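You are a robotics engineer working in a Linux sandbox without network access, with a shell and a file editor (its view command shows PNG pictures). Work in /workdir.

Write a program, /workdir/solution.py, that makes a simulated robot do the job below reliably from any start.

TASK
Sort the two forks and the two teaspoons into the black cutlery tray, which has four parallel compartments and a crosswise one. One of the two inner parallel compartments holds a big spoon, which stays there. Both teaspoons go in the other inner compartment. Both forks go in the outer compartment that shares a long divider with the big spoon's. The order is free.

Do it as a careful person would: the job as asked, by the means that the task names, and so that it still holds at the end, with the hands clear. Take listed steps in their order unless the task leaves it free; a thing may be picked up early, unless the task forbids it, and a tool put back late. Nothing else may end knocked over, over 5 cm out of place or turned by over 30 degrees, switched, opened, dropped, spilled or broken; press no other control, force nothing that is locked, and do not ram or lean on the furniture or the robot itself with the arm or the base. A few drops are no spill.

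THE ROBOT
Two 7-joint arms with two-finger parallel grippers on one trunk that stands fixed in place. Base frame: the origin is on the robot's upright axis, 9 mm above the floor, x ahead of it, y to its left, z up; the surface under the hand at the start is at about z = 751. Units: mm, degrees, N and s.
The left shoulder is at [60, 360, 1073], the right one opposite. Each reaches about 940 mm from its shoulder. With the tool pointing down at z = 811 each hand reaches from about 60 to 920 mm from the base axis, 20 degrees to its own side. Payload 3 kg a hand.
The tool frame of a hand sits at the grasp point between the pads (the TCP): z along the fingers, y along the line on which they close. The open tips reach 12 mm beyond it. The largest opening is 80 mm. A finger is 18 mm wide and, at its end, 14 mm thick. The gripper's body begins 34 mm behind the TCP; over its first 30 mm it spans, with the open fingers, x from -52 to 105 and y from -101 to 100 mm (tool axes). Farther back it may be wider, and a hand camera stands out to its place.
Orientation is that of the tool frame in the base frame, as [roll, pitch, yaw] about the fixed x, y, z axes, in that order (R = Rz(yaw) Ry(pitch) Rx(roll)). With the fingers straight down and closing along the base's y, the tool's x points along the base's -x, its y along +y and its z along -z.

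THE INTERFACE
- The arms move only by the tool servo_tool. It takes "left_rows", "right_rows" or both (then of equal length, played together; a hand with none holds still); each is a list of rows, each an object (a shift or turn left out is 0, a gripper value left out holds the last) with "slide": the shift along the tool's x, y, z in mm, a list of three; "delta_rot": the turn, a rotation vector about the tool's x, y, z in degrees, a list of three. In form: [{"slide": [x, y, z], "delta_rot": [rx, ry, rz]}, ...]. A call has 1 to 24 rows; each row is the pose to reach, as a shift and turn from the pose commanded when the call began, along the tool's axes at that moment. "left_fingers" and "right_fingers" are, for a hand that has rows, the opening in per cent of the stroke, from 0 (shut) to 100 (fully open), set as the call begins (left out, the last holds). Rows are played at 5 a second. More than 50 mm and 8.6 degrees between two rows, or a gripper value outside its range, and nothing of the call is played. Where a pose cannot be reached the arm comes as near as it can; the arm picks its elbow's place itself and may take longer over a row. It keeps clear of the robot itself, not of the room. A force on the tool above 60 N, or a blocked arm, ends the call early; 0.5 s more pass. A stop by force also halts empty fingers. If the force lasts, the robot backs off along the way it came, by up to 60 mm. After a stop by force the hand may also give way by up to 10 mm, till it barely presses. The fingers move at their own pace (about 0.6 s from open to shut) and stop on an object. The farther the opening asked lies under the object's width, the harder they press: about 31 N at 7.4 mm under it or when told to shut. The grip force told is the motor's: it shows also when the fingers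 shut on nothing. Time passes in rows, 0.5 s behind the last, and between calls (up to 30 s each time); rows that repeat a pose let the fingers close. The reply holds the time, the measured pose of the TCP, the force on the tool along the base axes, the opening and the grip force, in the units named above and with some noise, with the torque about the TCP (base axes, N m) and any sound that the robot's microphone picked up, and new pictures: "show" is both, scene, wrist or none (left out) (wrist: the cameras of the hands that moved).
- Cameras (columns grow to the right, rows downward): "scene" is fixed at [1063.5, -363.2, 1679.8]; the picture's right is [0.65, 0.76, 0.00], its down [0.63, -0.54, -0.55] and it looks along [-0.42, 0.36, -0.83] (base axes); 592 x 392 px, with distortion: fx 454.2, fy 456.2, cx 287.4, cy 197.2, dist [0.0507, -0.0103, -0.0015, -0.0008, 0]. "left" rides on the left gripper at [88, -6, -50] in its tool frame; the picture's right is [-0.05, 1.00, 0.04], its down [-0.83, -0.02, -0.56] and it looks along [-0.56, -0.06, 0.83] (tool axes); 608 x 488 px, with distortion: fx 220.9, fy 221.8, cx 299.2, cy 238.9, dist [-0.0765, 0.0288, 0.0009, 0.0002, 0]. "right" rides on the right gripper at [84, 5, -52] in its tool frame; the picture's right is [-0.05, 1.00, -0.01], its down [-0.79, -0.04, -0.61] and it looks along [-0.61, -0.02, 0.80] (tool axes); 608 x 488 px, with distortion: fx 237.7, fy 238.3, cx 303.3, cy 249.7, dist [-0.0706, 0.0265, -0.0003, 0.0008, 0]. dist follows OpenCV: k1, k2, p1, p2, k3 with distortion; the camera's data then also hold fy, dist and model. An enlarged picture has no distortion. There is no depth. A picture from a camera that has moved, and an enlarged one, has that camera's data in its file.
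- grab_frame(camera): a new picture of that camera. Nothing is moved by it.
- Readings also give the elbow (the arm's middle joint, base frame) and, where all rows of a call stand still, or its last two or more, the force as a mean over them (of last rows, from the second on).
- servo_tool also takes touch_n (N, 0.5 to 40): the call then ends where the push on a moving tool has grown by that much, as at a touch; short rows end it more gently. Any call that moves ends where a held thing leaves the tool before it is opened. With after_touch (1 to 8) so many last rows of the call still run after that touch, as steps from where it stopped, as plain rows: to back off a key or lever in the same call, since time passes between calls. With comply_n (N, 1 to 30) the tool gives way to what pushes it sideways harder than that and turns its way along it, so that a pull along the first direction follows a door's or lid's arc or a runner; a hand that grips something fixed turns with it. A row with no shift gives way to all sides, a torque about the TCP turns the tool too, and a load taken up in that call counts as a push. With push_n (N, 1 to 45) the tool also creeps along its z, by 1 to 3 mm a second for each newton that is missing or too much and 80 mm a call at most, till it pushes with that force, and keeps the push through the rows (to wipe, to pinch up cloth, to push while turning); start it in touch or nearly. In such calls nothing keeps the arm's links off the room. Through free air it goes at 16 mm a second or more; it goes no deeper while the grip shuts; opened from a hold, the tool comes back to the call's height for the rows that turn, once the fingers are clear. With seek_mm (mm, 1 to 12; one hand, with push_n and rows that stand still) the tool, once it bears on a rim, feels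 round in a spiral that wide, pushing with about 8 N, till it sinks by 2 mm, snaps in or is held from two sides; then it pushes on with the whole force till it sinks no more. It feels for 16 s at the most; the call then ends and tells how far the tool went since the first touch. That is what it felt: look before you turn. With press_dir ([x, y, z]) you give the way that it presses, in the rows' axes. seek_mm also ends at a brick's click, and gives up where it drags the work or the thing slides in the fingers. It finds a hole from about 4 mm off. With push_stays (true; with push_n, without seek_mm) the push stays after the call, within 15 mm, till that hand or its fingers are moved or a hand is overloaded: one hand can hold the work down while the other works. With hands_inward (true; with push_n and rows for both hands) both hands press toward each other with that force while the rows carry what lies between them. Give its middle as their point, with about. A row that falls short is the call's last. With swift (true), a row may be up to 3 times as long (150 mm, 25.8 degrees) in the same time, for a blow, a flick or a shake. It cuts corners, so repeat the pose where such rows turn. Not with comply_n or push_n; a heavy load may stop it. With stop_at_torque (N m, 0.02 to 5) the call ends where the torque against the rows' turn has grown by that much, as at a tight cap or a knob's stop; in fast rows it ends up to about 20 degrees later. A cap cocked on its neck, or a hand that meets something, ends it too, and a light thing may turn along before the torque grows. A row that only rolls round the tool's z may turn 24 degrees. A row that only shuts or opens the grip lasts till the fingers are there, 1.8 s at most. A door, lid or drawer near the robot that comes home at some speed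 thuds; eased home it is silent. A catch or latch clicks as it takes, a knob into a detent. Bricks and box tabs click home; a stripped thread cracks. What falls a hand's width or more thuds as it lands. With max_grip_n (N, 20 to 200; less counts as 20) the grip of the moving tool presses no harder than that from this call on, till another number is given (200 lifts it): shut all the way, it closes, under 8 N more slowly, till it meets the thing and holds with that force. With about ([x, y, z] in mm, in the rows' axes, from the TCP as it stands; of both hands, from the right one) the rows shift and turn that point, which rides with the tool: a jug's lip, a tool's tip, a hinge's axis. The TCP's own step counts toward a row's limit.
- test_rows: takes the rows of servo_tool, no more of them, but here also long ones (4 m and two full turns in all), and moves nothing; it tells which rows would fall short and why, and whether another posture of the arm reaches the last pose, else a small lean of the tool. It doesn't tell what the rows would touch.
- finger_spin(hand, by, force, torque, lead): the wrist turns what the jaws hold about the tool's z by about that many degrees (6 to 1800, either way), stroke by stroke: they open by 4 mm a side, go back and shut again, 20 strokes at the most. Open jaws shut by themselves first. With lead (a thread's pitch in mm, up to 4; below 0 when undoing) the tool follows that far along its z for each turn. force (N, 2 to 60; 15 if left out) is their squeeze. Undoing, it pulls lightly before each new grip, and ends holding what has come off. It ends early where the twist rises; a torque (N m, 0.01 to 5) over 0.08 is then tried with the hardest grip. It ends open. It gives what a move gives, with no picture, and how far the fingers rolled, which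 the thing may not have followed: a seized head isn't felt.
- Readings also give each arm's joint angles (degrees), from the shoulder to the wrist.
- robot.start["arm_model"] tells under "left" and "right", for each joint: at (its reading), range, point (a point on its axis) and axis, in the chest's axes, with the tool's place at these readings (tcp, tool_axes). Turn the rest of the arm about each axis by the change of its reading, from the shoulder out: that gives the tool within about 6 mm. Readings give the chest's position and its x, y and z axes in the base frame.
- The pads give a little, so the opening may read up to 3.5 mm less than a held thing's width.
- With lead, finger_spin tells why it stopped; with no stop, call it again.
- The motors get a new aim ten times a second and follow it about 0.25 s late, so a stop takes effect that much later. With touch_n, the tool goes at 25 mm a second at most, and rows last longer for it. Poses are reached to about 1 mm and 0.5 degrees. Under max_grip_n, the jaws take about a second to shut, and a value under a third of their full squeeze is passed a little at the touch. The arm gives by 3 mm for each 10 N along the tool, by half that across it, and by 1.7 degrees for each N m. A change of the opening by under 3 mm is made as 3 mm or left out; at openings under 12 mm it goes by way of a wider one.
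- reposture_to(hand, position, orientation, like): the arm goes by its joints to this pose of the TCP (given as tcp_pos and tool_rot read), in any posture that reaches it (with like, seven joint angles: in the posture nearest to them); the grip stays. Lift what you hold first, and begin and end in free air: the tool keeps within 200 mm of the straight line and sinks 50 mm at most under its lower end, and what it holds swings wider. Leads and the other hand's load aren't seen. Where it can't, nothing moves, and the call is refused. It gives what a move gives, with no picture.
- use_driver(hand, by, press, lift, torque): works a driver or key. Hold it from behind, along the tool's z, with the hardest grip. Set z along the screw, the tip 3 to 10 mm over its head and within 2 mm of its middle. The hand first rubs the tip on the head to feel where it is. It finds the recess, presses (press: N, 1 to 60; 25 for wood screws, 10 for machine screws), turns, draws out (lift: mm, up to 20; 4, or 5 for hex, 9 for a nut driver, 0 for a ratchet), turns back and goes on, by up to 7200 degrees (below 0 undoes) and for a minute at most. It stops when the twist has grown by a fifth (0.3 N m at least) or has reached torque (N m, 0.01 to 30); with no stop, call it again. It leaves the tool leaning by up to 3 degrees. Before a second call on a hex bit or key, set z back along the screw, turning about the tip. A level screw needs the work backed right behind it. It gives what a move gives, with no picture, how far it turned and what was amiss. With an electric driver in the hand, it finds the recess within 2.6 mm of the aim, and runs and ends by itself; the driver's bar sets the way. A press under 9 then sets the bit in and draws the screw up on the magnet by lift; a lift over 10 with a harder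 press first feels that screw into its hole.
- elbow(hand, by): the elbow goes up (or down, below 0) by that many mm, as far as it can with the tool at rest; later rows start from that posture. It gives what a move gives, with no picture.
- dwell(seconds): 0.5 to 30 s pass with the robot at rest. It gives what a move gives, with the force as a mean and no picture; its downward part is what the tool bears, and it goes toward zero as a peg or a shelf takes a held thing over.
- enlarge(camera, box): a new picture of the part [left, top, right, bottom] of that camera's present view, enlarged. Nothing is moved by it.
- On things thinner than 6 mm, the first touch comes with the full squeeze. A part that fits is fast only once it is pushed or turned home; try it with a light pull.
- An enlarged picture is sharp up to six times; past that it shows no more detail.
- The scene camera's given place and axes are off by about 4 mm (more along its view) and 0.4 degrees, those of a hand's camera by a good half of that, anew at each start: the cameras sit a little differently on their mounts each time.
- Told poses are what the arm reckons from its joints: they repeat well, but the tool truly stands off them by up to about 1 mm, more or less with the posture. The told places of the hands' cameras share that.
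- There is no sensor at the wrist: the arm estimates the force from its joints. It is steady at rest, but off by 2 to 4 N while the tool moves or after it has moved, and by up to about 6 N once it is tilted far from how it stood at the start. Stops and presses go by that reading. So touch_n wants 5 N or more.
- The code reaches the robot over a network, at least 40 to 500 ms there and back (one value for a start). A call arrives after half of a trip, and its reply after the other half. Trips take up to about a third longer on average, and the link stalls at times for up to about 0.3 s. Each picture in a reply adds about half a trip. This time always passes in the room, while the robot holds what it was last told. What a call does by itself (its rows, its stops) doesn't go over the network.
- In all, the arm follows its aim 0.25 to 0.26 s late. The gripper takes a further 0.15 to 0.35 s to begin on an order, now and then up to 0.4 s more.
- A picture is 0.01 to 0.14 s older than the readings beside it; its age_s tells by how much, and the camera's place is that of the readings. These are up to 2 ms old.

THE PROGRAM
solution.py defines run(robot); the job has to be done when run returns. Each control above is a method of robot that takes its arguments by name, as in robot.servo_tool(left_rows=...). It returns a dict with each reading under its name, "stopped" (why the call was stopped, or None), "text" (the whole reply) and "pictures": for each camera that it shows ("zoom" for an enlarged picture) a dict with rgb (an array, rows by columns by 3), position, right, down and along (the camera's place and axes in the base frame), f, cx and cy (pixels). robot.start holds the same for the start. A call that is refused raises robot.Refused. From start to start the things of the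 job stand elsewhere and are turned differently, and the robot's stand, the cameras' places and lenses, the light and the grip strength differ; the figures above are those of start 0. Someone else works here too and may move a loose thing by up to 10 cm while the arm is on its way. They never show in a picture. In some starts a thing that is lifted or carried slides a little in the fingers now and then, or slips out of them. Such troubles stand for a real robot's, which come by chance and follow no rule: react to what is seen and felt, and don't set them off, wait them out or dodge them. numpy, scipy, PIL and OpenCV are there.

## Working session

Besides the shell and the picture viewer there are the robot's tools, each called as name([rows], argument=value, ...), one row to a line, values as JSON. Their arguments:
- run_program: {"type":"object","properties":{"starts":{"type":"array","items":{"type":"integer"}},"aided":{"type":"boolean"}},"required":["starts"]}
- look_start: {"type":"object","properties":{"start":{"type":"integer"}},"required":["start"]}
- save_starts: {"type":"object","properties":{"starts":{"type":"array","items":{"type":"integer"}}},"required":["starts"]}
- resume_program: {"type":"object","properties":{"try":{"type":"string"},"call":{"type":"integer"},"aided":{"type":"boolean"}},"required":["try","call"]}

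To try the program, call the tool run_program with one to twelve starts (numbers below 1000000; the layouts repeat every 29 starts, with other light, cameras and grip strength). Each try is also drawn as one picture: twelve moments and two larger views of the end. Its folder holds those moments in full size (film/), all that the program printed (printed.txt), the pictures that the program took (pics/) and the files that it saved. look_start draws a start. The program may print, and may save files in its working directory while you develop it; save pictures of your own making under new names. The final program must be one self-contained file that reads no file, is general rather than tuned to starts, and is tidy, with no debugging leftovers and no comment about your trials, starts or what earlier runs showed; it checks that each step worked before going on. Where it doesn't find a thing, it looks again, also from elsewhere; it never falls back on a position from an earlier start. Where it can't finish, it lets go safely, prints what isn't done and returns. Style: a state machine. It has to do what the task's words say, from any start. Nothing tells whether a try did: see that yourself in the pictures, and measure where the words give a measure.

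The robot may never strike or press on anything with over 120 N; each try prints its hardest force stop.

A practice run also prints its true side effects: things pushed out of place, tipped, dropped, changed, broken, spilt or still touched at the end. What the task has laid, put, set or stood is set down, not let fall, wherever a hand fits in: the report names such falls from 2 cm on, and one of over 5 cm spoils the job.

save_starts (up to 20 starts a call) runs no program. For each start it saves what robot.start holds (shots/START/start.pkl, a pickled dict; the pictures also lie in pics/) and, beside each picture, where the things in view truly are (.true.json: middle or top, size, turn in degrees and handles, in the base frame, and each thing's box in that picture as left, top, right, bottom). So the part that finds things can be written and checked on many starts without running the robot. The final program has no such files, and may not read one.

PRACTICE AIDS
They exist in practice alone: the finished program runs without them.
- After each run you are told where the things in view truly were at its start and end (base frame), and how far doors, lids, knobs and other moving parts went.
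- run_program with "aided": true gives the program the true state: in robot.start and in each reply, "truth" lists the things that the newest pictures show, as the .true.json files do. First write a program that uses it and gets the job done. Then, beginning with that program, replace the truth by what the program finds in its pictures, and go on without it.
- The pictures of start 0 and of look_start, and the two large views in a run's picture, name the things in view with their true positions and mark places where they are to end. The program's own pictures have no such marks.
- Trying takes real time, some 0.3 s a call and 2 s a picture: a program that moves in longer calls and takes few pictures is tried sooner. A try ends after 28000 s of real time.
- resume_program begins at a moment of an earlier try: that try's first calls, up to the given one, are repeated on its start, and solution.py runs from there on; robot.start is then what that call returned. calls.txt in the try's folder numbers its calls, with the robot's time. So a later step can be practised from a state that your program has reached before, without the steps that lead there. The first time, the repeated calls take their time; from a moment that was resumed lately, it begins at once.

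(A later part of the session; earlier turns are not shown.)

View /workdir/view/a.png

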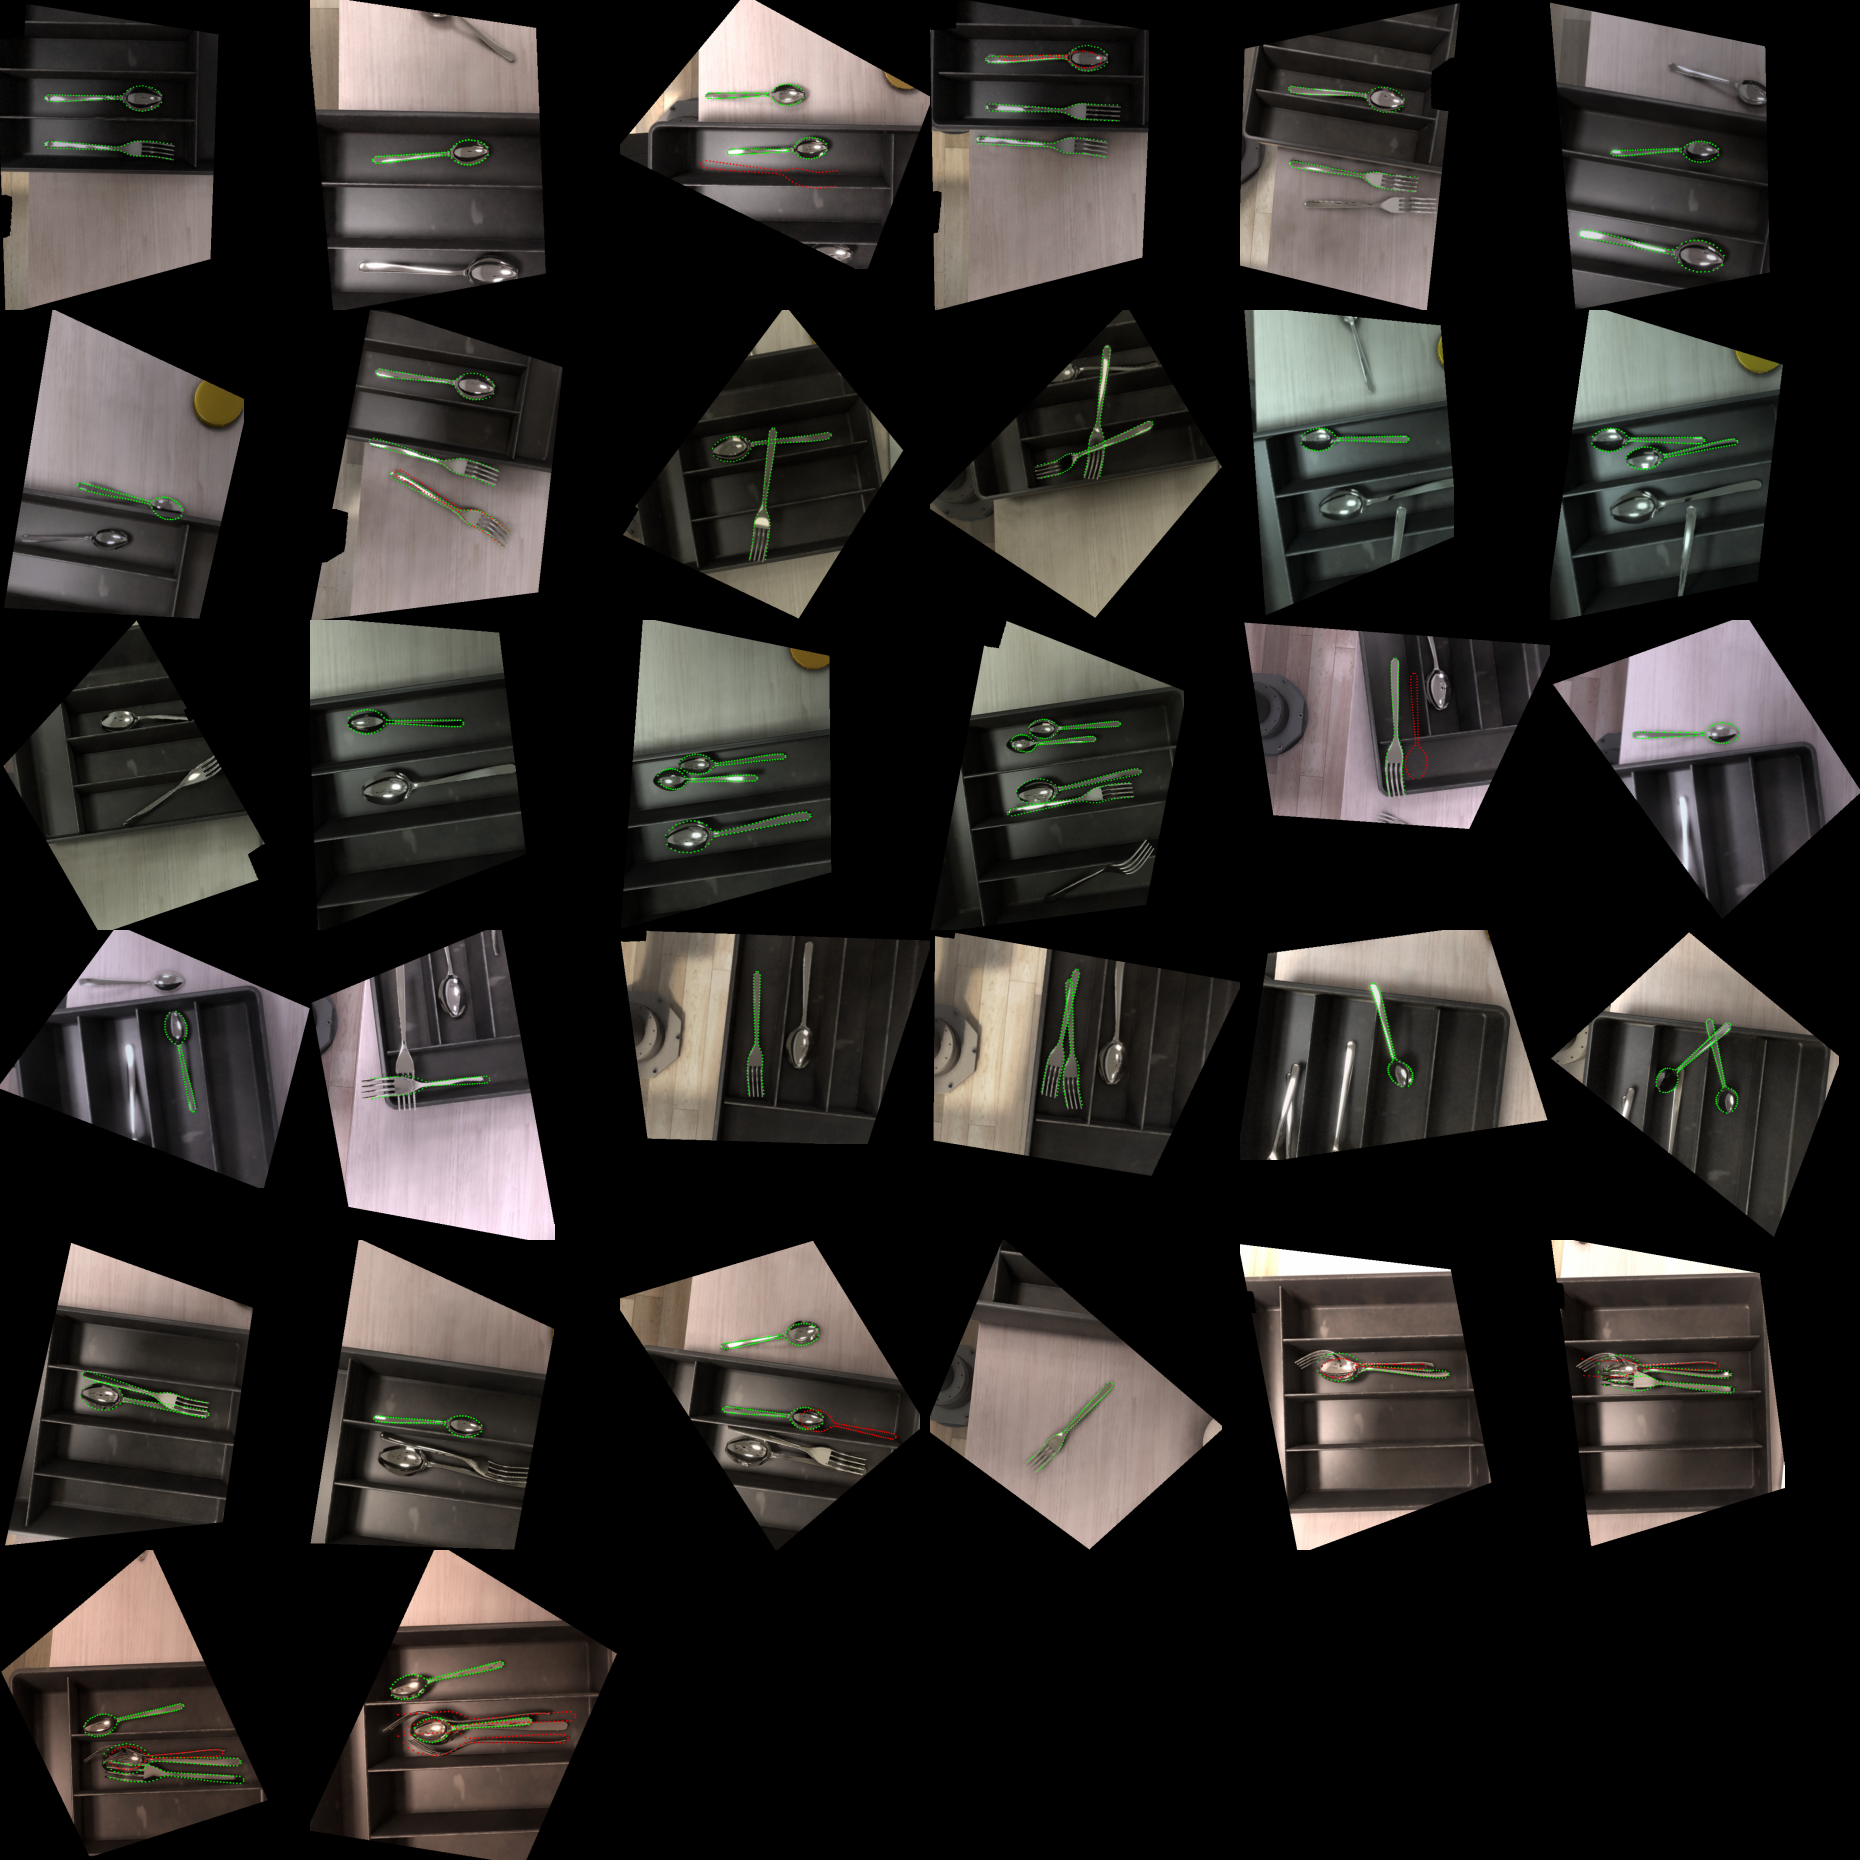

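```bash
cd /workdir && ls . src dev runs && wc -l src/*.py && cat src/a_head.py src/b_view.py
```

```text
.:
dev
pics
runs
sets
shots
solution.py
src
start0
view

dev:
base.py
build.sh
data.py
e1.py
e2.py
e3.py
e4.py
lib.py
mkset.py
mont.py
p1.py
p2.py
p3.py
p4.py
p5.py
p6.py
t.py
tplan.py
wrap.py

runs:
002_start0
003_start12
004_start12
005_start0
006_start1
006_start11
006_start13
006_start16
006_start2
006_start3
006_start4
006_start5
006_start6
006_start7
007_start0
008_start1
008_start12
008_start13
008_start17
008_start2
008_start6
009_start10
009_start11
009_start3
009_start4
009_start5
009_start7
009_start8
009_start9

src:
a_head.py
b_view.py
c_tray.py
d_piece.py
e_arm.py
f_plan.py
g_job.py
   81 src/a_head.py
  280 src/b_view.py
  177 src/c_tray.py
  232 src/d_piece.py
  245 src/e_arm.py
  156 src/f_plan.py
  233 src/g_job.py
 1404 total
"""Sort two forks and two teaspoons into a cutlery tray.

The hand cameras survey the table. Shape models of the tray and the cutlery are
fitted to their pictures, each grasp is planned together with its set-down, and
a state machine carries the plans out and checks every step.

Lengths are in mm and angles in degrees. Points are in the table frame: x and y
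of the robot's base, and z as the height above the table top.
"""

import copy
import itertools
from dataclasses import dataclass, replace
from enum import Enum, auto
from functools import cache, cached_property

import cv2
import numpy as np
from scipy import ndimage
from scipy.spatial.transform import Rotation

UP = np.array([0.0, 0.0, 1.0])
ROUGH_TABLE_HEIGHT = 755.0  # in the base frame; only the middle of the search for it
CARRY_HEIGHT = 86.0         # of a carried piece: over the tray and the bowls
CLEAR_HEIGHT = 100.0        # of the empty hand when it moves sideways
HANDLE_WIDTH = 6.0          # where a handle is taken
BALANCE_SHARE = 0.01        # that place, in lengths from the middle toward the head
BEST_BITE = 10.0            # how far the fingertips should reach past the handle
GROUND_GAP = 0.8            # between the fingertips and the ground as they shut


def direction(yaw):
    """The level unit vector at this angle from the x axis."""
    angle = np.radians(yaw)
    return np.stack([np.cos(angle), np.sin(angle), np.zeros_like(angle)], -1)


def wrapped(angle, period=360.0):
    return (angle + period / 2) % period - period / 2


def level(point, height=0.0):
    """The point at this height above or under the given one."""
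    return np.array([point[0], point[1], height], float)


def line(start, end, spacing):
    count = max(2, int(np.ceil(np.linalg.norm(np.subtract(end, start)) / spacing)) + 1)
    return np.linspace(start, end, count)


# ---------------------------------------------------------------- the gripper

STROKE = 80.0
TIP = 12.8
PALM = [((-16, -101, -44), (16, 101, -34)),
        ((-24, -104, -64), (24, 104, -44)),
        ((-32, -112, -130), (32, 112, -64)),
        ((-53, -20, -95), (-24, 20, -43)),
        ((-55, -90, -200), (55, 90, -100))]
# Slices of a finger: half its width, its thickness, and from and to along the tool.
FINGER = [(9, 15.2, -6, TIP), (9, 18, -11, -6), (9, 21, -16, -11),
          (9, 24, -21, -16), (11, 26, -34, -21)]
# Where a black pad meets the pale finger at its end, on the camera's side, when open.
PAD_CORNER = np.array([8.75, 48.65, 8.9])


def finger_boxes(opening):
    """Both fingers as boxes (low corner, high corner) in the tool frame."""
    gap = opening / 2
    boxes = []
    for half, thick, back, front in FINGER:
        boxes.append(((-half, gap, back), (half, gap + thick, front)))
        boxes.append(((-half, -gap - thick, back), (half, -gap, front)))
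    return boxes


def corners(box):
    return np.array(list(itertools.product(*zip(*box))), float)


# ------------------------------------------------------------------- pictures

def pixels(picture, rays):
    """Where rays from the camera (in base axes) fall in its picture."""
    axes = np.array([picture["right"], picture["down"], picture["along"]], np.float32)
    local = np.asarray(rays, np.float32) @ axes.T
    depth = np.maximum(local[..., 2], 0.3 * np.hypot(local[..., 0], local[..., 1]) + 1e-6)
    x, y = local[..., 0] / depth, local[..., 1] / depth
    k1, k2, p1, p2, k3 = (float(k) for k in picture.get("dist", np.zeros(5)))
    r2 = x * x + y * y
    gain = np.maximum(1 + r2 * (k1 + r2 * (k2 + r2 * k3)), 0.7)
    column = picture["f"] * (x * gain + 2 * p1 * x * y + p2 * (r2 + 2 * x * x))
    row = picture.get("fy", picture["f"]) * (y * gain + p1 * (r2 + 2 * y * y) + 2 * p2 * x * y)
    return column + picture["cx"], row + picture["cy"]


def lookup(image, column, row, outside=np.nan):
    """Interpolated values of an image at arrays of pixel coordinates."""
    shape, count = np.shape(column), np.size(column)
    maps = [np.resize(np.asarray(a, np.float32), (count // 2048 + 1, 2048)) for a in (column, row)]
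    values = cv2.remap(image, *maps, cv2.INTER_LINEAR, borderValue=(outside,) * 4)
    return values.reshape(-1, *image.shape[2:])[:count].reshape(shape + image.shape[2:])


def blurred(image, sigma):
    return cv2.GaussianBlur(image, (0, 0), sigma)


def log_colours(picture):
    return np.log(picture["rgb"].astype(np.float32) + 25)


class View:
    """A hand camera's picture, redrawn as if the camera looked straight down.

    Colours are logarithmic, and NaN where the picture ends or the gripper hides them.
    """

    FAINT_EDGE = 0.02
    PIXEL = 0.6

    def __init__(self, picture, origin, gripper, height=0.0):
        """origin is the camera's place, and gripper holds rays to the corners of its parts.

        height is that of the things to be looked at.
        """
        self.origin = np.array(origin, float)
        self.focal = float(np.clip((self.origin[2] - height) / self.PIXEL, 40, 1.2 * picture["f"]))
        hidden = np.zeros(picture["rgb"].shape[:2], np.uint8)
        for rays in gripper:
            outline = np.stack(pixels(picture, rays), -1)
            cv2.fillConvexPoly(hidden, cv2.convexHull(outline.astype(np.int32)), 1)
        colours = blurred(log_colours(picture), 0.5 * picture["f"] / self.focal)
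        colours[cv2.dilate(hidden, np.ones((13, 13), np.uint8)) > 0] = np.nan

        def drawn(x, y):
            rays = np.stack([x, y, np.full_like(x, -self.focal)], -1)
            return lookup(colours, *pixels(picture, rays))

        coarse = np.meshgrid(*[np.linspace(-1.8, 1.8, 73) * self.focal] * 2)
        shown = np.isfinite(drawn(*coarse)[..., 0])
        shown[36, 36] = True
        steps = [np.arange(c[shown].min() - 12, c[shown].max() + 12, dtype=np.float32) for c in coarse]
        self.corner = steps[0][0], steps[1][0]
        self.colour = drawn(*np.meshgrid(*steps))
        self.grey = self.colour.mean(-1)

    def project(self, points):
        rays = np.asarray(points, np.float32) - self.origin.astype(np.float32)
        scale = self.focal / np.maximum(-rays[..., 2], 1)
        return rays[..., 0] * scale - self.corner[0], rays[..., 1] * scale - self.corner[1]

    def locate(self, column, row, height):
        """The points at this height that these pixels show."""
        scale = (self.origin[2] - height) / self.focal
        return np.stack([self.origin[0] + (column + self.corner[0]) * scale,
                         self.origin[1] + (row + self.corner[1]) * scale,
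                         np.full(np.shape(column), height)], -1)

    def sees(self, points):
        return np.isfinite(lookup(self.grey, *self.project(points)))

    @cached_property
    def detail(self):
        """The fine texture, for matching with other views."""
        return np.nan_to_num(blurred(self.grey, 0.8) - blurred(self.grey, 2.5))

    @cached_property
    def edges(self):
        """Edge strength (0 to 1) times the cosine and the sine of twice the normal's angle.

        A third layer is 1 wherever the view shows anything.
        """
        smooth = blurred(self.colour, 0.5)
        gx, gy = (np.nan_to_num(cv2.Sobel(smooth, -1, *order, scale=1 / 8))
                  for order in ((1, 0), (0, 1)))
        xx, yy, xy = (blurred((a * b).mean(-1), 0.9) for a, b in ((gx, gx), (gy, gy), (gx, gy)))
        scale = np.sqrt((xx + yy) * cv2.dilate(xx + yy, np.ones((5, 5)))) + self.FAINT_EDGE ** 2
        return np.dstack([(xx - yy) / scale, 2 * xy / scale, np.isfinite(smooth[..., 0])])

    @cached_property
    def streaks(self):
        """Pixels that lie on something straight, and its direction there."""
        strength = np.linalg.norm(blurred(self.edges, 3)[..., :2], axis=-1)
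        crest = strength > 0.8 * cv2.dilate(strength, np.ones((5, 5)))
        row, column = (2 * index for index in np.nonzero((crest & (strength > 0.18))[::2, ::2]))
        cosine, sine, _ = blurred(self.edges, 6)[row, column].T
        return column, row, np.degrees(np.arctan2(sine, cosine)) / 2 + 90

    def without(self, lines):
        """A copy of the view with no edges along these level lines."""
        other = copy.copy(self)
        other.__dict__.pop("streaks", None)
        other.edges = self.edges.copy()
        for ends in lines:
            start, end = np.round(self.project(ends)).T.astype(int).tolist()
            mask = cv2.line(np.zeros(self.grey.shape, np.uint8), start, end, 1, 5) > 0
            span = ends[1] - ends[0]
            own = -direction(2 * np.degrees(np.arctan2(span[1], span[0])))
            other.edges[mask] -= np.maximum(other.edges[mask] @ own, 0)[:, None] * own
        return other


def steepest_rise(profile, places):
    """Where a brightness profile rises most steeply, and by how much per mm."""
    slope = np.gradient(ndimage.gaussian_filter1d(profile, 4), places)
    weights = np.maximum(slope - 0.6 * slope.max(), 1e-12)
    return weights @ places / weights.sum(), slope.max()


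def camera_error(shots):
    """How far a hand's camera sits from its told place (tool axes), by the open pads.

    shots holds pictures with the tool's position and rotation. Gives None if the pads'
    borders don't show.
    """
    def palest(y, z):
        face = np.stack(np.broadcast_arrays(PAD_CORNER[0], y, z), -1)
        return np.max([lookup(picture["rgb"].mean(-1, dtype=np.float32),
                              *pixels(picture, face @ turn.T + place - picture["position"]), 0)
                       for picture, place, turn in shots], 0).mean(1)

    span = np.arange(-7, 7, 0.1)
    y, z = PAD_CORNER[1] + span, PAD_CORNER[2] + span
    found = []
    for side in (1, -1):
        back, back_rise = steepest_rise(palest(side * y[:, None], np.linspace(0, 5, 11)), y)
        pad = side * (back - np.linspace(2, 7, 11))
        tip, tip_rise = steepest_rise(palest(pad, z[:, None]), z)
        if min(back_rise, tip_rise) < 8:
            return None
        found.append((PAD_CORNER[0], side * back, tip))
    picture, place, turn = shots[0]
    told = turn.T @ (picture["position"] - place)
    scale = 2 * PAD_CORNER[1] / (found[0][1] - found[1][1])
    return PAD_CORNER * (1, 0, 1) + scale * (told - np.mean(found, 0)) - told


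def table_offset(views):
    """The height at which the views' textures agree best, and how clearly they do."""
    middle = np.mean([view.origin for view in views], 0)
    x, y = np.meshgrid(middle[0] + np.arange(-100, 300, 2.0), middle[1] + np.arange(-270, 270, 2.0))
    heights = np.arange(-40.0, 41.0)
    agreement = []
    for height in heights:
        plane = np.stack([x, y, np.full_like(x, height)], -1)
        layers = [np.tanh(lookup(v.detail, *v.project(plane), 0) / 0.008) for v in views]
        agreement.append(np.mean([(a * b).mean() for a, b in itertools.combinations(layers, 2)]))
    agreement = np.array(agreement) - np.median(agreement)
    weights = np.maximum(agreement - 0.85 * agreement.max(), 0)
    return float(weights @ heights / weights.sum()), float(agreement.max())


def edges_at(views, points, fewest=1.0):
    """The views' mean edge field at the points, as complex numbers, and whether any sees them."""
    total = sum(lookup(view.edges, *view.project(points), 0) for view in views)
    return (total[..., 0] + 1j * total[..., 1]) / np.maximum(total[..., 2], fewest), total[..., 2] > 0.5


EDGE, DARK_TO_PALE, PALE_LINE = range(3)


def contour_responses(view, points, normals, looks, offsets):
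    """How much the picture has each contour point's look, at offsets along its normal."""
    size = ((view.origin[2] - points[:, 2]) / view.focal)[:, None, None]
    across = points[:, None] + normals[:, None] * offsets[:, None] * size
    along = np.cross(UP, normals)[:, None] * size
    colours = np.mean([lookup(view.colour, *view.project(across + step * along))
                       for step in (-3, -1.5, 0, 1.5, 3)], 0)
    colours = ndimage.gaussian_filter1d(colours, 1.2, axis=1, mode="nearest")
    slope = np.gradient(colours, offsets, axis=1)
    grey = np.pad(colours.mean(-1), ((0, 0), (7, 7)), "edge")
    ridge = grey[:, 7:-7] - np.maximum(grey[:, :-14], grey[:, 14:])
    strength = np.choose(looks[:, None], [np.sqrt((slope ** 2).mean(-1)), slope.mean(-1), ridge / 2])
    strength = np.maximum(np.nan_to_num(strength), 0)
    peaked = (strength / (ndimage.maximum_filter1d(strength, 7, axis=1) + 1e-9)) ** 6
    return peaked * strength ** 2 / (strength ** 2 + 0.04 ** 2)


def fit_contour(contour, guess, leeway, views, widths):
    """Pull a model's contour onto the pictures.

    contour(parameters, view) gives points, their normals and their looks. leeway is how
    far each parameter may be off its guess, and widths are the search widths in pixels.
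    """
    guess, leeway = np.array(guess, float), np.array(leeway, float)
    scaled = np.zeros(len(guess))
    nudge = 1e-3
    for width in widths:
        offsets = np.arange(-3 * width - 4, 3 * width + 4.1, 0.5)
        responses, slopes = [], []
        for view in views:
            points, normals, looks = contour(guess + scaled * leeway, view)
            responses.append(contour_responses(view, points, normals, looks, offsets))
            rays = points - view.origin
            moves = np.array([contour(guess + (scaled + step) * leeway, view)[0] - points
                              for step in nudge * np.eye(len(guess))]) / nudge
            moves -= rays * (moves[..., 2] / rays[:, 2])[..., None]
            slopes.append(((moves * normals).sum(-1) * view.focal / -rays[:, 2]).T)
        responses, slopes = np.vstack(responses), np.vstack(slopes)
        change = np.zeros(len(guess))
        for _ in range(12):
            near = responses * np.exp(-0.5 * ((offsets - (slopes @ change)[:, None]) / width) ** 2)
            stiffness = slopes.T @ (slopes * near.sum(1)[:, None]) / (2 * width) ** 2
            pull = slopes.T @ (near @ offsets) / (2 * width) ** 2
            change = np.linalg.solve(stiffness + np.eye(len(guess)), pull - scaled)
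        scaled += change
    return guess + scaled * leeway


# ------------------------------------------------------- bowls, jars and lids

# The rim heights and radii that are looked for: lids, jars, bowls.
ROUND_THINGS = [((8,), range(28, 38, 2)),
                (range(46, 62, 4), range(26, 38, 2)),
                (range(64, 84, 3), range(54, 70, 2))]
SPOKES = direction(np.arange(0.0, 360.0, 6.0))


def ring_score(field, radius):
    """For each cell of an edge field, how well a circle about it is supported."""
    steps = np.arange(-int(radius) - 2, int(radius) + 3)
    offset = steps + 1j * steps[:, None]
    ring = np.exp(-0.5 * ((abs(offset) - radius) / 0.6) ** 2)
    ring = ring / ring.sum() * np.exp(2j * np.angle(offset))
    return (cv2.filter2D(field.real, -1, ring.real.astype(np.float32))
            + cv2.filter2D(field.imag, -1, ring.imag.astype(np.float32)))


def rim_support(views, middle, radius):
    """How well most of this circle is supported in the view that shows it worst."""
    supports = []
    for view in views:
        field, seen = edges_at([view], middle + radius * SPOKES)
        if seen.mean() > 0.35:
            supports.append(np.percentile((field / (SPOKES @ (1, 1j, 0)) ** 2).real[seen], 40))
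    return min(supports) * (1.0 if len(supports) > 1 else 0.6) if supports else 0.0


def find_rims(views, around):
    """The rims of the bowls, jars and lids around a place, each as its middle and radius."""
    cell = 2.0
    steps = np.arange(-280, 281, cell)
    x, y = np.meshgrid(around[0] + steps, around[1] + steps)
    circles = []
    for heights, radii in ROUND_THINGS:
        for height in heights:
            plane = np.stack([x, y, np.full_like(x, height)], -1)
            field, _ = edges_at(views, plane, 1.5)
            for radius in radii:
                score = ring_score(field, radius / cell)
                peaks = (score > 0.15) & (score == cv2.dilate(score, np.ones((9, 9))))
                circles += [(rim_support(views, middle, radius), middle, radius) for middle in plane[peaks]]
    rims = []
    for support, middle, radius in sorted(circles, key=lambda circle: -circle[0]):
        if support > 0.15 and all(np.linalg.norm((middle - other)[:2]) > radius for other, _, _ in rims):
            rims.append((middle, radius, support))
    return rims
```

```bash
cd /workdir && cat src/c_tray.py src/d_piece.py
```

```text
# ------------------------------------------------------------------- the tray

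@dataclass(frozen=True)
class Tray:
    """The tray. Its own x runs along the four lanes toward the crosswise compartment.

    The lanes are numbered 0 to 3 along its own y.
    """

    x: float
    y: float
    yaw: float
    length: float
    width: float
    height: float

    # The dividers' places and height, as shares of the tray's size.
    LANE_SHARE = 0.2365
    CROSS_SHARE = 0.291
    DIVIDER_SHARE = 0.93
    FLOOR = 4.0
    RIM = 6.0
    WALL = 13.0

    @property
    def middle(self):
        return np.array([self.x, self.y, 0.0])

    @property
    def axes(self):
        return np.array([direction(self.yaw), direction(self.yaw + 90), UP])

    @property
    def lane_width(self):
        return self.LANE_SHARE * self.width

    @property
    def lane_ends(self):
        return -self.length / 2 + self.WALL, self.CROSS_SHARE * self.length - 2

    def lane_middle(self, lane):
        return np.array([np.mean(self.lane_ends), (lane - 1.5) * self.lane_width, self.FLOOR])

    def to_table(self, points):
        return np.asarray(points) @ self.axes + self.middle

    def to_tray(self, points):
        return (np.asarray(points) - self.middle) @ self.axes.T

    def covers(self, points, margin=0.0):
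        local = abs(self.to_tray(points))
        return (local[..., 0] < self.length / 2 + margin) & (local[..., 1] < self.width / 2 + margin)

    def lane_of(self, piece):
        """The lane that the piece lies in from end to end, or None."""
        spine = self.to_tray(piece.spine())
        start, end = self.lane_ends
        if spine[:, 0].min() < start - 10 or spine[:, 0].max() > end + 8:
            return None
        lanes = np.floor(np.clip(spine[:, 1] / self.lane_width + 2, 0, 3.5))
        inside = self.covers(piece.spine()).all() and spine[:, 2].mean() < 0.75 * self.height
        return int(lanes[0]) if inside and np.ptp(lanes) == 0 else None

    def dividers(self):
        """The dividers' tops, each as its two ends in the tray's frame."""
        top, cross = self.DIVIDER_SHARE * self.height, self.CROSS_SHARE * self.length
        back, side = self.RIM - self.length / 2, self.width / 2 - self.RIM
        long = [[(back, y, top), (cross, y, top)] for y in self.lane_width * np.arange(-1, 2)]
        return np.array(long + [[(cross, -side, top), (cross, side, top)]])

    def border(self, inset, height):
        """The four sides, anticlockwise, each as its two ends in the tray's frame."""
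        x, y = self.length / 2 - inset, self.width / 2 - inset
        ends = np.array([(x, -y, height), (x, y, height), (-x, y, height), (-x, -y, height)])
        return np.stack([ends, np.roll(ends, -1, 0)], 1)

    def wall_tops(self):
        """Points all over the tops of the rim and the dividers."""
        lines = [*self.border(0, self.height), *self.border(self.RIM, self.height),
                 *self.border(self.WALL - 2, self.height / 2),
                 *(self.dividers() + (1.5, 1.5, 0)), *(self.dividers() - (1.5, 1.5, 0))]
        return self.to_table(np.vstack([line(start, end, 6) for start, end in lines]))

    def top_lines(self):
        """The lines of the rim and the dividers that could pass for a handle's edges."""
        return self.to_table([*self.border(1, self.height), *self.border(self.RIM - 1, self.height),
                              *self.dividers()])

    def outer_sides(self, view):
        """Which sides show their rim against the background, hiding their outer wall."""
        x, y, z = self.to_tray(view.origin)
        beyond = np.array([x, y, -x, -y]) - np.array([self.length, self.width] * 2) / 2
        return beyond < 0.1 * (z - self.height)

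    def contour(self, sides):
        """Points, normals and looks, by line, of the dividers and these sides of the rim.

        The rim's points take turns between its outer and its inner edge.
        """
        lines = np.concatenate([self.dividers() - 0.5 * UP, self.border(0, self.height - 2)[sides]])
        spans = lines[:, 1] - lines[:, 0]
        normals = np.cross(spans, UP) / np.linalg.norm(spans, axis=1, keepdims=True)
        points = lines[:, :1] + spans[:, None] * np.linspace(0.07, 0.93, 36)[:, None]
        points[4:, ::2] += UP - self.RIM * normals[4:, None]
        looks = np.where(np.arange(len(lines)) < 4, PALE_LINE, DARK_TO_PALE)
        return (self.to_table(points).reshape(-1, 3), np.repeat(normals @ self.axes, 36, 0),
                np.repeat(looks, 36))

    def fitted(self, views, leeway, widths):
        def contour(values, view):
            return Tray(*values).contour(self.outer_sides(view))

        guess = (self.x, self.y, self.yaw, self.length, self.width, self.height)
        return Tray(*fit_contour(contour, guess, leeway, views, widths))

    def support(self, views):
        """How well the pictures show the tray's lines, the weaker ones counting most (0 to 1)."""
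        total, count = np.zeros(8), np.zeros(8)
        offsets = np.arange(-6, 6.1, 0.5)
        for view in views:
            sides = self.outer_sides(view)
            points, normals, looks = self.contour(sides)
            found = contour_responses(view, points, normals, looks, offsets)[:, abs(offsets) <= 2.5]
            shown = np.concatenate([np.ones(4, bool), sides])
            total[shown] += found.max(1).reshape(-1, 36).sum(1)
            count[shown] += view.sees(points).reshape(-1, 36).sum(1)
        shares = total[count > 5] / count[count > 5]
        return float(np.exp(np.log(shares + 0.01).mean())) if len(shares) > 2 else 0.0


def dark_rectangles(views):
    """The darkest patches of about the tray's size, as middle, angle and the sides' lengths."""
    cell = 3.0
    x, y = np.meshgrid(np.arange(200, 1200, cell), np.arange(-650, 650, cell))
    plane = np.stack([x, y, np.full_like(x, 48)], -1)
    dark, seen = np.zeros(x.shape, np.float32), np.zeros(x.shape, np.float32)
    for view in views:
        grey = lookup(view.grey, *view.project(plane))
        black, pale = np.nanpercentile(grey, (3, 90))
        dark += np.nan_to_num(np.clip(1.4 * (pale - grey) / (pale - black), 0, 1))
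        seen += np.isfinite(grey)
    dark = (blurred(dark, 1) + 0.02 * blurred(dark, 8) + 1e-4) / (blurred(seen, 1) + 0.02 * blurred(seen, 8) + 3e-4)
    broad = cv2.blur(dark, (100, 100))
    steps = np.arange(-85, 86)
    for _ in range(2):
        row, column = np.unravel_index(broad.argmax(), broad.shape)
        cv2.circle(broad, (int(column), int(row)), 50, 0, -1)

        def borders(angle):
            """The contrast, middle and length of the dark stretch along this direction."""
            places = np.add.outer(steps, 1j * steps[50:-50]) * np.exp(1j * np.radians(angle))
            slope = np.gradient(lookup(dark, column + places.real, row + places.imag, 0).mean(1))
            gap = (steps - steps[:, None]) * cell
            contrast = (slope[:, None] - slope) * (gap > 250) * (gap < 420)
            first, last = np.unravel_index(contrast.argmax(), contrast.shape)
            return contrast.max(), (steps[first] + steps[last]) * cell / 2 * direction(angle), gap[first, last]

        angle = max(range(90), key=lambda angle: borders(angle)[0] + borders(angle + 90)[0])
        _, shifts, sides = zip(borders(angle), borders(angle + 90))
        yield plane[row, column] + sum(shifts), angle, sides


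def find_tray(views, earlier=None):
    """The tray as the pictures show it, or None. earlier is how it was seen before, if it was."""
    rectangles = list(dark_rectangles(views))
    if earlier:
        rectangles.append((earlier.middle, earlier.yaw, (earlier.length, earlier.width)))
    fits = []
    for (middle, angle, sides), turn in itertools.product(rectangles, (0, 180)):
        near = sorted(views, key=lambda view: np.linalg.norm((view.origin - middle)[:2]))[:4]
        guess = Tray(*middle[:2], angle + turn + 90 * np.argmax(sides), max(sides), min(sides), 50)
        tray = guess.fitted(near, (15, 15, 4, 15, 15, 3), (8, 5, 3, 2, 2, 1.5))
        fits.append((tray.support(near), tray))
    support, tray = max(fits, key=lambda fit: fit[0])
    return tray if support > 0.65 else None


# ---------------------------------------------------------------- the cutlery

class Kind:
    """A kind of cutlery: its range of lengths and its shape, in shares of its length.

    A piece's own x runs from its middle toward its head, and its z up from what it lies on.
    Probes are points at which edges of a given direction are looked for. They come in
    groups: five on the outline, and three beside it that should find nothing.
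    """

    def __init__(self, name, lengths, profile, shoulders, tines=()):
        """profile lists x, half the width and the height; tines lists their y."""
        self.name, self.lengths = name, lengths
        self.profile = np.array(profile).T

        def on_tines(*places):
            return [(x, side * y, self.height(x), -1) for x in places for y in tines for side in (1, -1)]

        tip, widest = self.half_width(0.49), self.half_width(0.3)
        groups = [
            self.sides(-0.47, -0.22, 8),
            self.sides(-0.18, shoulders[0] - 0.05, 8),
            [(x, y, z, 1j * np.sign(c.imag)) for x, y, z, c in self.sides(*shoulders, 6)],
            self.sides(shoulders[1] + 0.03, 0.48, 8) + on_tines(0.29, 0.37, 0.45),
            [(-0.499, y, 0.01, 1) for y in (-0.008, 0, 0.008)]
            + (on_tines(0.487) or [(0.492, y, self.height(0.5), 1) for y in (-0.015, 0, 0.015)]),
            [(x, y, 0.01, -1) for x in np.linspace(-0.64, -0.52, 5) for y in (-0.026, 0.026)],
            [(x, y * tip, self.height(0.5), -1) for x in (0.51, 0.55, 0.59) for y in (-0.9, -0.3, 0.3, 0.9)],
            [(x, y * widest, 0.04, -1) for x in np.linspace(-0.1, 0.06, 5) for y in (-1, 1)],
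        ]
        probes = np.array([probe for group in groups for probe in group], np.complex64)
        self.probes, self.directions = probes[:, :3].real, probes[:, 3]
        self.groups = np.repeat(np.eye(len(groups), dtype=np.float32), [len(g) for g in groups], 0)

    def half_width(self, x):
        return np.interp(x, self.profile[0], self.profile[1])

    def height(self, x):
        return np.interp(x, self.profile[0], self.profile[2])

    def sides(self, start, end, count):
        """Probes on both sides of a stretch of the outline."""
        probes = []
        for x in np.linspace(start, end, count):
            flare = (self.half_width(x + 0.012) - self.half_width(x - 0.012)) / 0.024
            for side in (1, -1):
                normal = complex(-flare, side)
                probes.append((x, side * self.half_width(x), self.height(x), (normal / abs(normal)) ** 2))
        return probes

    def scores(self, poses, views, claimed=None, parts=slice(None)):
        """How well the views show these parts of a piece at each pose (0 to 1).

        Edges on the claimed outline, which belong to other pieces, don't count.
        """
        points = posed(self.probes, poses)
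        field, seen = edges_at(views, points)
        turn = np.exp(2j * np.radians(poses[:, 3:4])).astype(np.complex64)
        support = (field * np.conj(self.directions * turn)).real
        for view in views if claimed is not None else ():
            mine, theirs = (np.stack(view.project(p), -1) for p in (points, claimed))
            support[np.linalg.norm(mine[..., None, :] - theirs, axis=-1).min(-1) < 3] = 0
        counts = np.maximum(seen @ self.groups, 0.6 * self.groups.sum(0))
        end, neck, shoulders, head, tips, past_end, past_head, flanks = np.maximum(support @ self.groups / counts, 0).T
        evidence = [end - 0.8 * past_end, neck - 0.5 * flanks, shoulders, head - 0.8 * past_head]
        return np.exp(np.log(np.maximum(evidence, 0) + 0.02)[parts].mean(0)) * (0.85 + 0.3 * tips)


def posed(own, poses):
    """Own points of a piece at each of the poses (x, y, z, yaw, slope, roll, length)."""
    poses = np.asarray(poses, np.float32)
    yaw, slope, roll = np.exp(1j * np.radians(poses[:, 3:6])).T[..., None]
    x, y, z = np.asarray(own, np.float32).T
    section = (y + 1j * (z - ROLL_AXIS)) * roll
    side = (x + 1j * (section.imag + ROLL_AXIS)) * slope
    plan = (side.real + 1j * section.real) * yaw
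    return poses[:, None, :3] + poses[:, None, 6:] * np.stack([plan.real, plan.imag, side.imag], -1)


ROLL_AXIS = 0.04  # its height in a piece, as a share of the length
SPOON_PROFILE = [(-0.5, 0.008, 0.011), (-0.48, 0.027, 0.01), (-0.42, 0.029, 0.007),
                 (-0.29, 0.026, 0.021), (0, 0.016, 0.075), (0.14, 0.012, 0.093),
                 (0.17, 0.02, 0.085), (0.215, 0.068, 0.078), (0.27, 0.096, 0.074),
                 (0.335, 0.104, 0.072), (0.415, 0.088, 0.072), (0.47, 0.055, 0.072),
                 (0.5, 0.014, 0.072)]
FORK_PROFILE = [(-0.5, 0.008, 0.013), (-0.48, 0.026, 0.011), (-0.43, 0.027, 0.008),
                (-0.26, 0.024, 0.019), (0, 0.014, 0.05), (0.07, 0.012, 0.06),
                (0.11, 0.018, 0.06), (0.17, 0.047, 0.047), (0.22, 0.061, 0.028),
                (0.265, 0.061, 0.013), (0.33, 0.061, 0.005), (0.38, 0.06, 0.018),
                (0.5, 0.058, 0.106)]
FORK = Kind("fork", (174, 218), FORK_PROFILE, (0.115, 0.2), tines=(0.018, 0.05))
TEASPOON = Kind("teaspoon", (128, 152), SPOON_PROFILE, (0.18, 0.265))
BIG_SPOON = Kind("big spoon", (174, 204), SPOON_PROFILE, (0.18, 0.265))


@dataclass(frozen=True)
class Piece:
    """A piece of cutlery. z is that of its ground under its middle; slope lifts its head."""

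    kind: Kind
    x: float
    y: float
    z: float
    yaw: float
    slope: float
    roll: float
    length: float
    score: float = 0.0

    @property
    def pose(self):
        return np.array([self.x, self.y, self.z, self.yaw, self.slope, self.roll, self.length])

    @property
    def middle(self):
        return self.pose[:3]

    def points(self, shares, side):
        shares = np.atleast_1d(shares)
        own = np.stack([shares, side * self.kind.half_width(shares), self.kind.height(shares)], -1)
        return posed(own, [self.pose])[0].astype(float)

    def spine(self, shares=tuple(np.linspace(-0.5, 0.5, 21))):
        return self.points(shares, 0)

    def outline(self):
        return np.vstack([self.points(np.linspace(-0.5, 0.5, 80), side) for side in (1, -1)])

    def in_sight(self, views):
        """Whether the views show both ends of the piece, and what lies beyond them."""
        return edges_at(views, self.spine((-0.56, -0.5, 0.3, 0.5, 0.56)))[1].all()

    def fitted(self, views, leeway, partly=False):
        """The pose near this one that the views support best.

        leeway is how far it may be off: along, across, in z, yaw, slope, roll and length.
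        With partly, the parts of it that are out of sight don't count.
        """
        basis = np.diag(np.array(leeway, float))
        basis[:2, :3] = leeway[0] * direction(self.yaw), leeway[1] * direction(self.yaw + 90)
        seen = edges_at(views, posed(self.kind.probes, [self.pose])[0])[1]
        parts = (seen @ self.kind.groups > 0.5 * self.kind.groups.sum(0))[:4]
        if not (partly and parts.any()):
            parts = slice(None)
        random = np.random.default_rng(0)
        mean, spread = np.zeros(7), np.eye(7)
        for _ in range(10):
            steps = np.vstack([np.zeros(7), mean, random.multivariate_normal(mean, spread, 200)])
            poses = self.pose + steps @ basis
            poses[:, 6] = np.clip(poses[:, 6], *self.kind.lengths)
            scores = self.kind.scores(poses, views, parts=parts)
            order = np.argsort(0.002 * (steps ** 2).sum(1) - scores)
            mean, spread = steps[order[:12]].mean(0), 0.2 * spread + np.cov(steps[order[:16]].T)
        return Piece(self.kind, *poses[order[0]], float(scores[order[0]]))

    def ranged(self, view, views):
        """Of the poses that look like this one in the view, the one that all views support best."""
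        heights = np.arange(0.0, 81.0, 4.0)[:, None]
        end, head = (view.origin + (point - view.origin) * (view.origin[2] - heights) / (view.origin[2] - point[2])
                     for point in self.spine((-0.4, 0.2)))
        spans, heads = (head - end[:, None]).reshape(-1, 3), np.tile(head, (len(end), 1))
        poses = []
        for roll in (0, 45, -45, 135, -135, 180):
            rise = (self.kind.height(0.2) - self.kind.height(-0.4)) * np.cos(np.radians(roll))
            slope = np.arctan2(spans[:, 2], np.hypot(*spans[:, :2].T)) - np.arctan2(rise, 0.6)
            batch = np.column_stack([np.zeros_like(spans), np.degrees(np.arctan2(spans[:, 1], spans[:, 0])),
                                     np.degrees(slope), np.full(len(spans), roll),
                                     np.clip(np.linalg.norm(spans, axis=1) / 0.6, *self.kind.lengths)])
            batch[:, :3] = heads - posed([(0.2, 0, self.kind.height(0.2))], batch)[:, 0]
            poses.append(batch)
        poses = np.vstack(poses)
        scores = self.kind.scores(poses, views)
        return Piece(self.kind, *poses[scores.argmax()], float(scores.max()))


def lying(kind, z=0.0, slope=0.0, roll=0.0):
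    """A template for pieces of this kind that lie this way, wherever they are."""
    return Piece(kind, 0, 0, z, 0, slope, roll, np.mean(kind.lengths))


def guess_pieces(view, template, within):
    """The likeliest poses in one view for a piece that lies like the template."""
    column, row, yaw = view.streaks
    middles = view.locate(column, row, template.spine(0.0)[0, 2])
    keep = within(middles) & (np.linalg.norm(middles - view.origin, axis=1) < 1.5 * view.origin[2])
    turns = np.array([-2.5, 0, 2.5, 177.5, 180, 182.5])
    poses = np.tile(template.pose, (keep.sum() * len(turns), 1))
    poses[:, :2] = np.repeat(middles[keep, :2], len(turns), 0)
    poses[:, 3] = (yaw[keep, None] + turns).ravel()
    scores = template.kind.scores(poses, [view]) if keep.any() else np.zeros(1)
    guesses = []
    while len(guesses) < 5 and scores.max() > 0.17:
        best = poses[scores.argmax()]
        guesses.append(Piece(template.kind, *best, float(scores.max())))
        alike = abs(wrapped(poses[:, 3] - best[3])) < 15
        scores[alike & (np.linalg.norm(poses[:, :2] - best[:2], axis=1) < 15)] = 0
    return guesses


def same_pose(a, b):
    gaps = np.linalg.norm(a.spine((-0.5, 0.5)) - b.spine((-0.5, 0.5)), axis=1)
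    return a.kind is b.kind and a.roll == b.roll and gaps.max() < 6


def find_pieces(views, templates, within, threshold, any_height=False):
    """The pieces that the views show within a region, the clearest first."""
    guesses = [guess.ranged(view, views) if any_height else guess
               for view in views for template in templates
               for guess in guess_pieces(view, template, within)]
    distinct = []
    for guess in sorted(guesses, key=lambda piece: -piece.score):
        if len(distinct) < 40 and not any(same_pose(guess, other) for other in distinct):
            distinct.append(guess)
    fits = []
    for guess in distinct:
        near = [view for view in views if view.sees(guess.spine()).mean() > 0.6]
        near = sorted(near, key=lambda view: np.linalg.norm(view.origin - guess.middle))[:3]
        if near:
            leeway = (5, 2, 3, 2, 3, 12, 8) if any_height else (5, 2, 1.5, 2, 0.7, 4, 8)
            fits.append((guess.fitted(near, leeway), near))
    pieces, claimed = [], None
    while fits:
        scores = [fit.kind.scores(fit.pose[None], near, claimed)[0] for fit, near in fits]
        if max(scores) < threshold:
            break
        fit, near = fits.pop(int(np.argmax(scores)))
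        claimed = fit.outline() if claimed is None else np.vstack([claimed, fit.outline()])
        if fit.in_sight(near):
            pieces.append(replace(fit, score=float(max(scores))))
    return pieces
```

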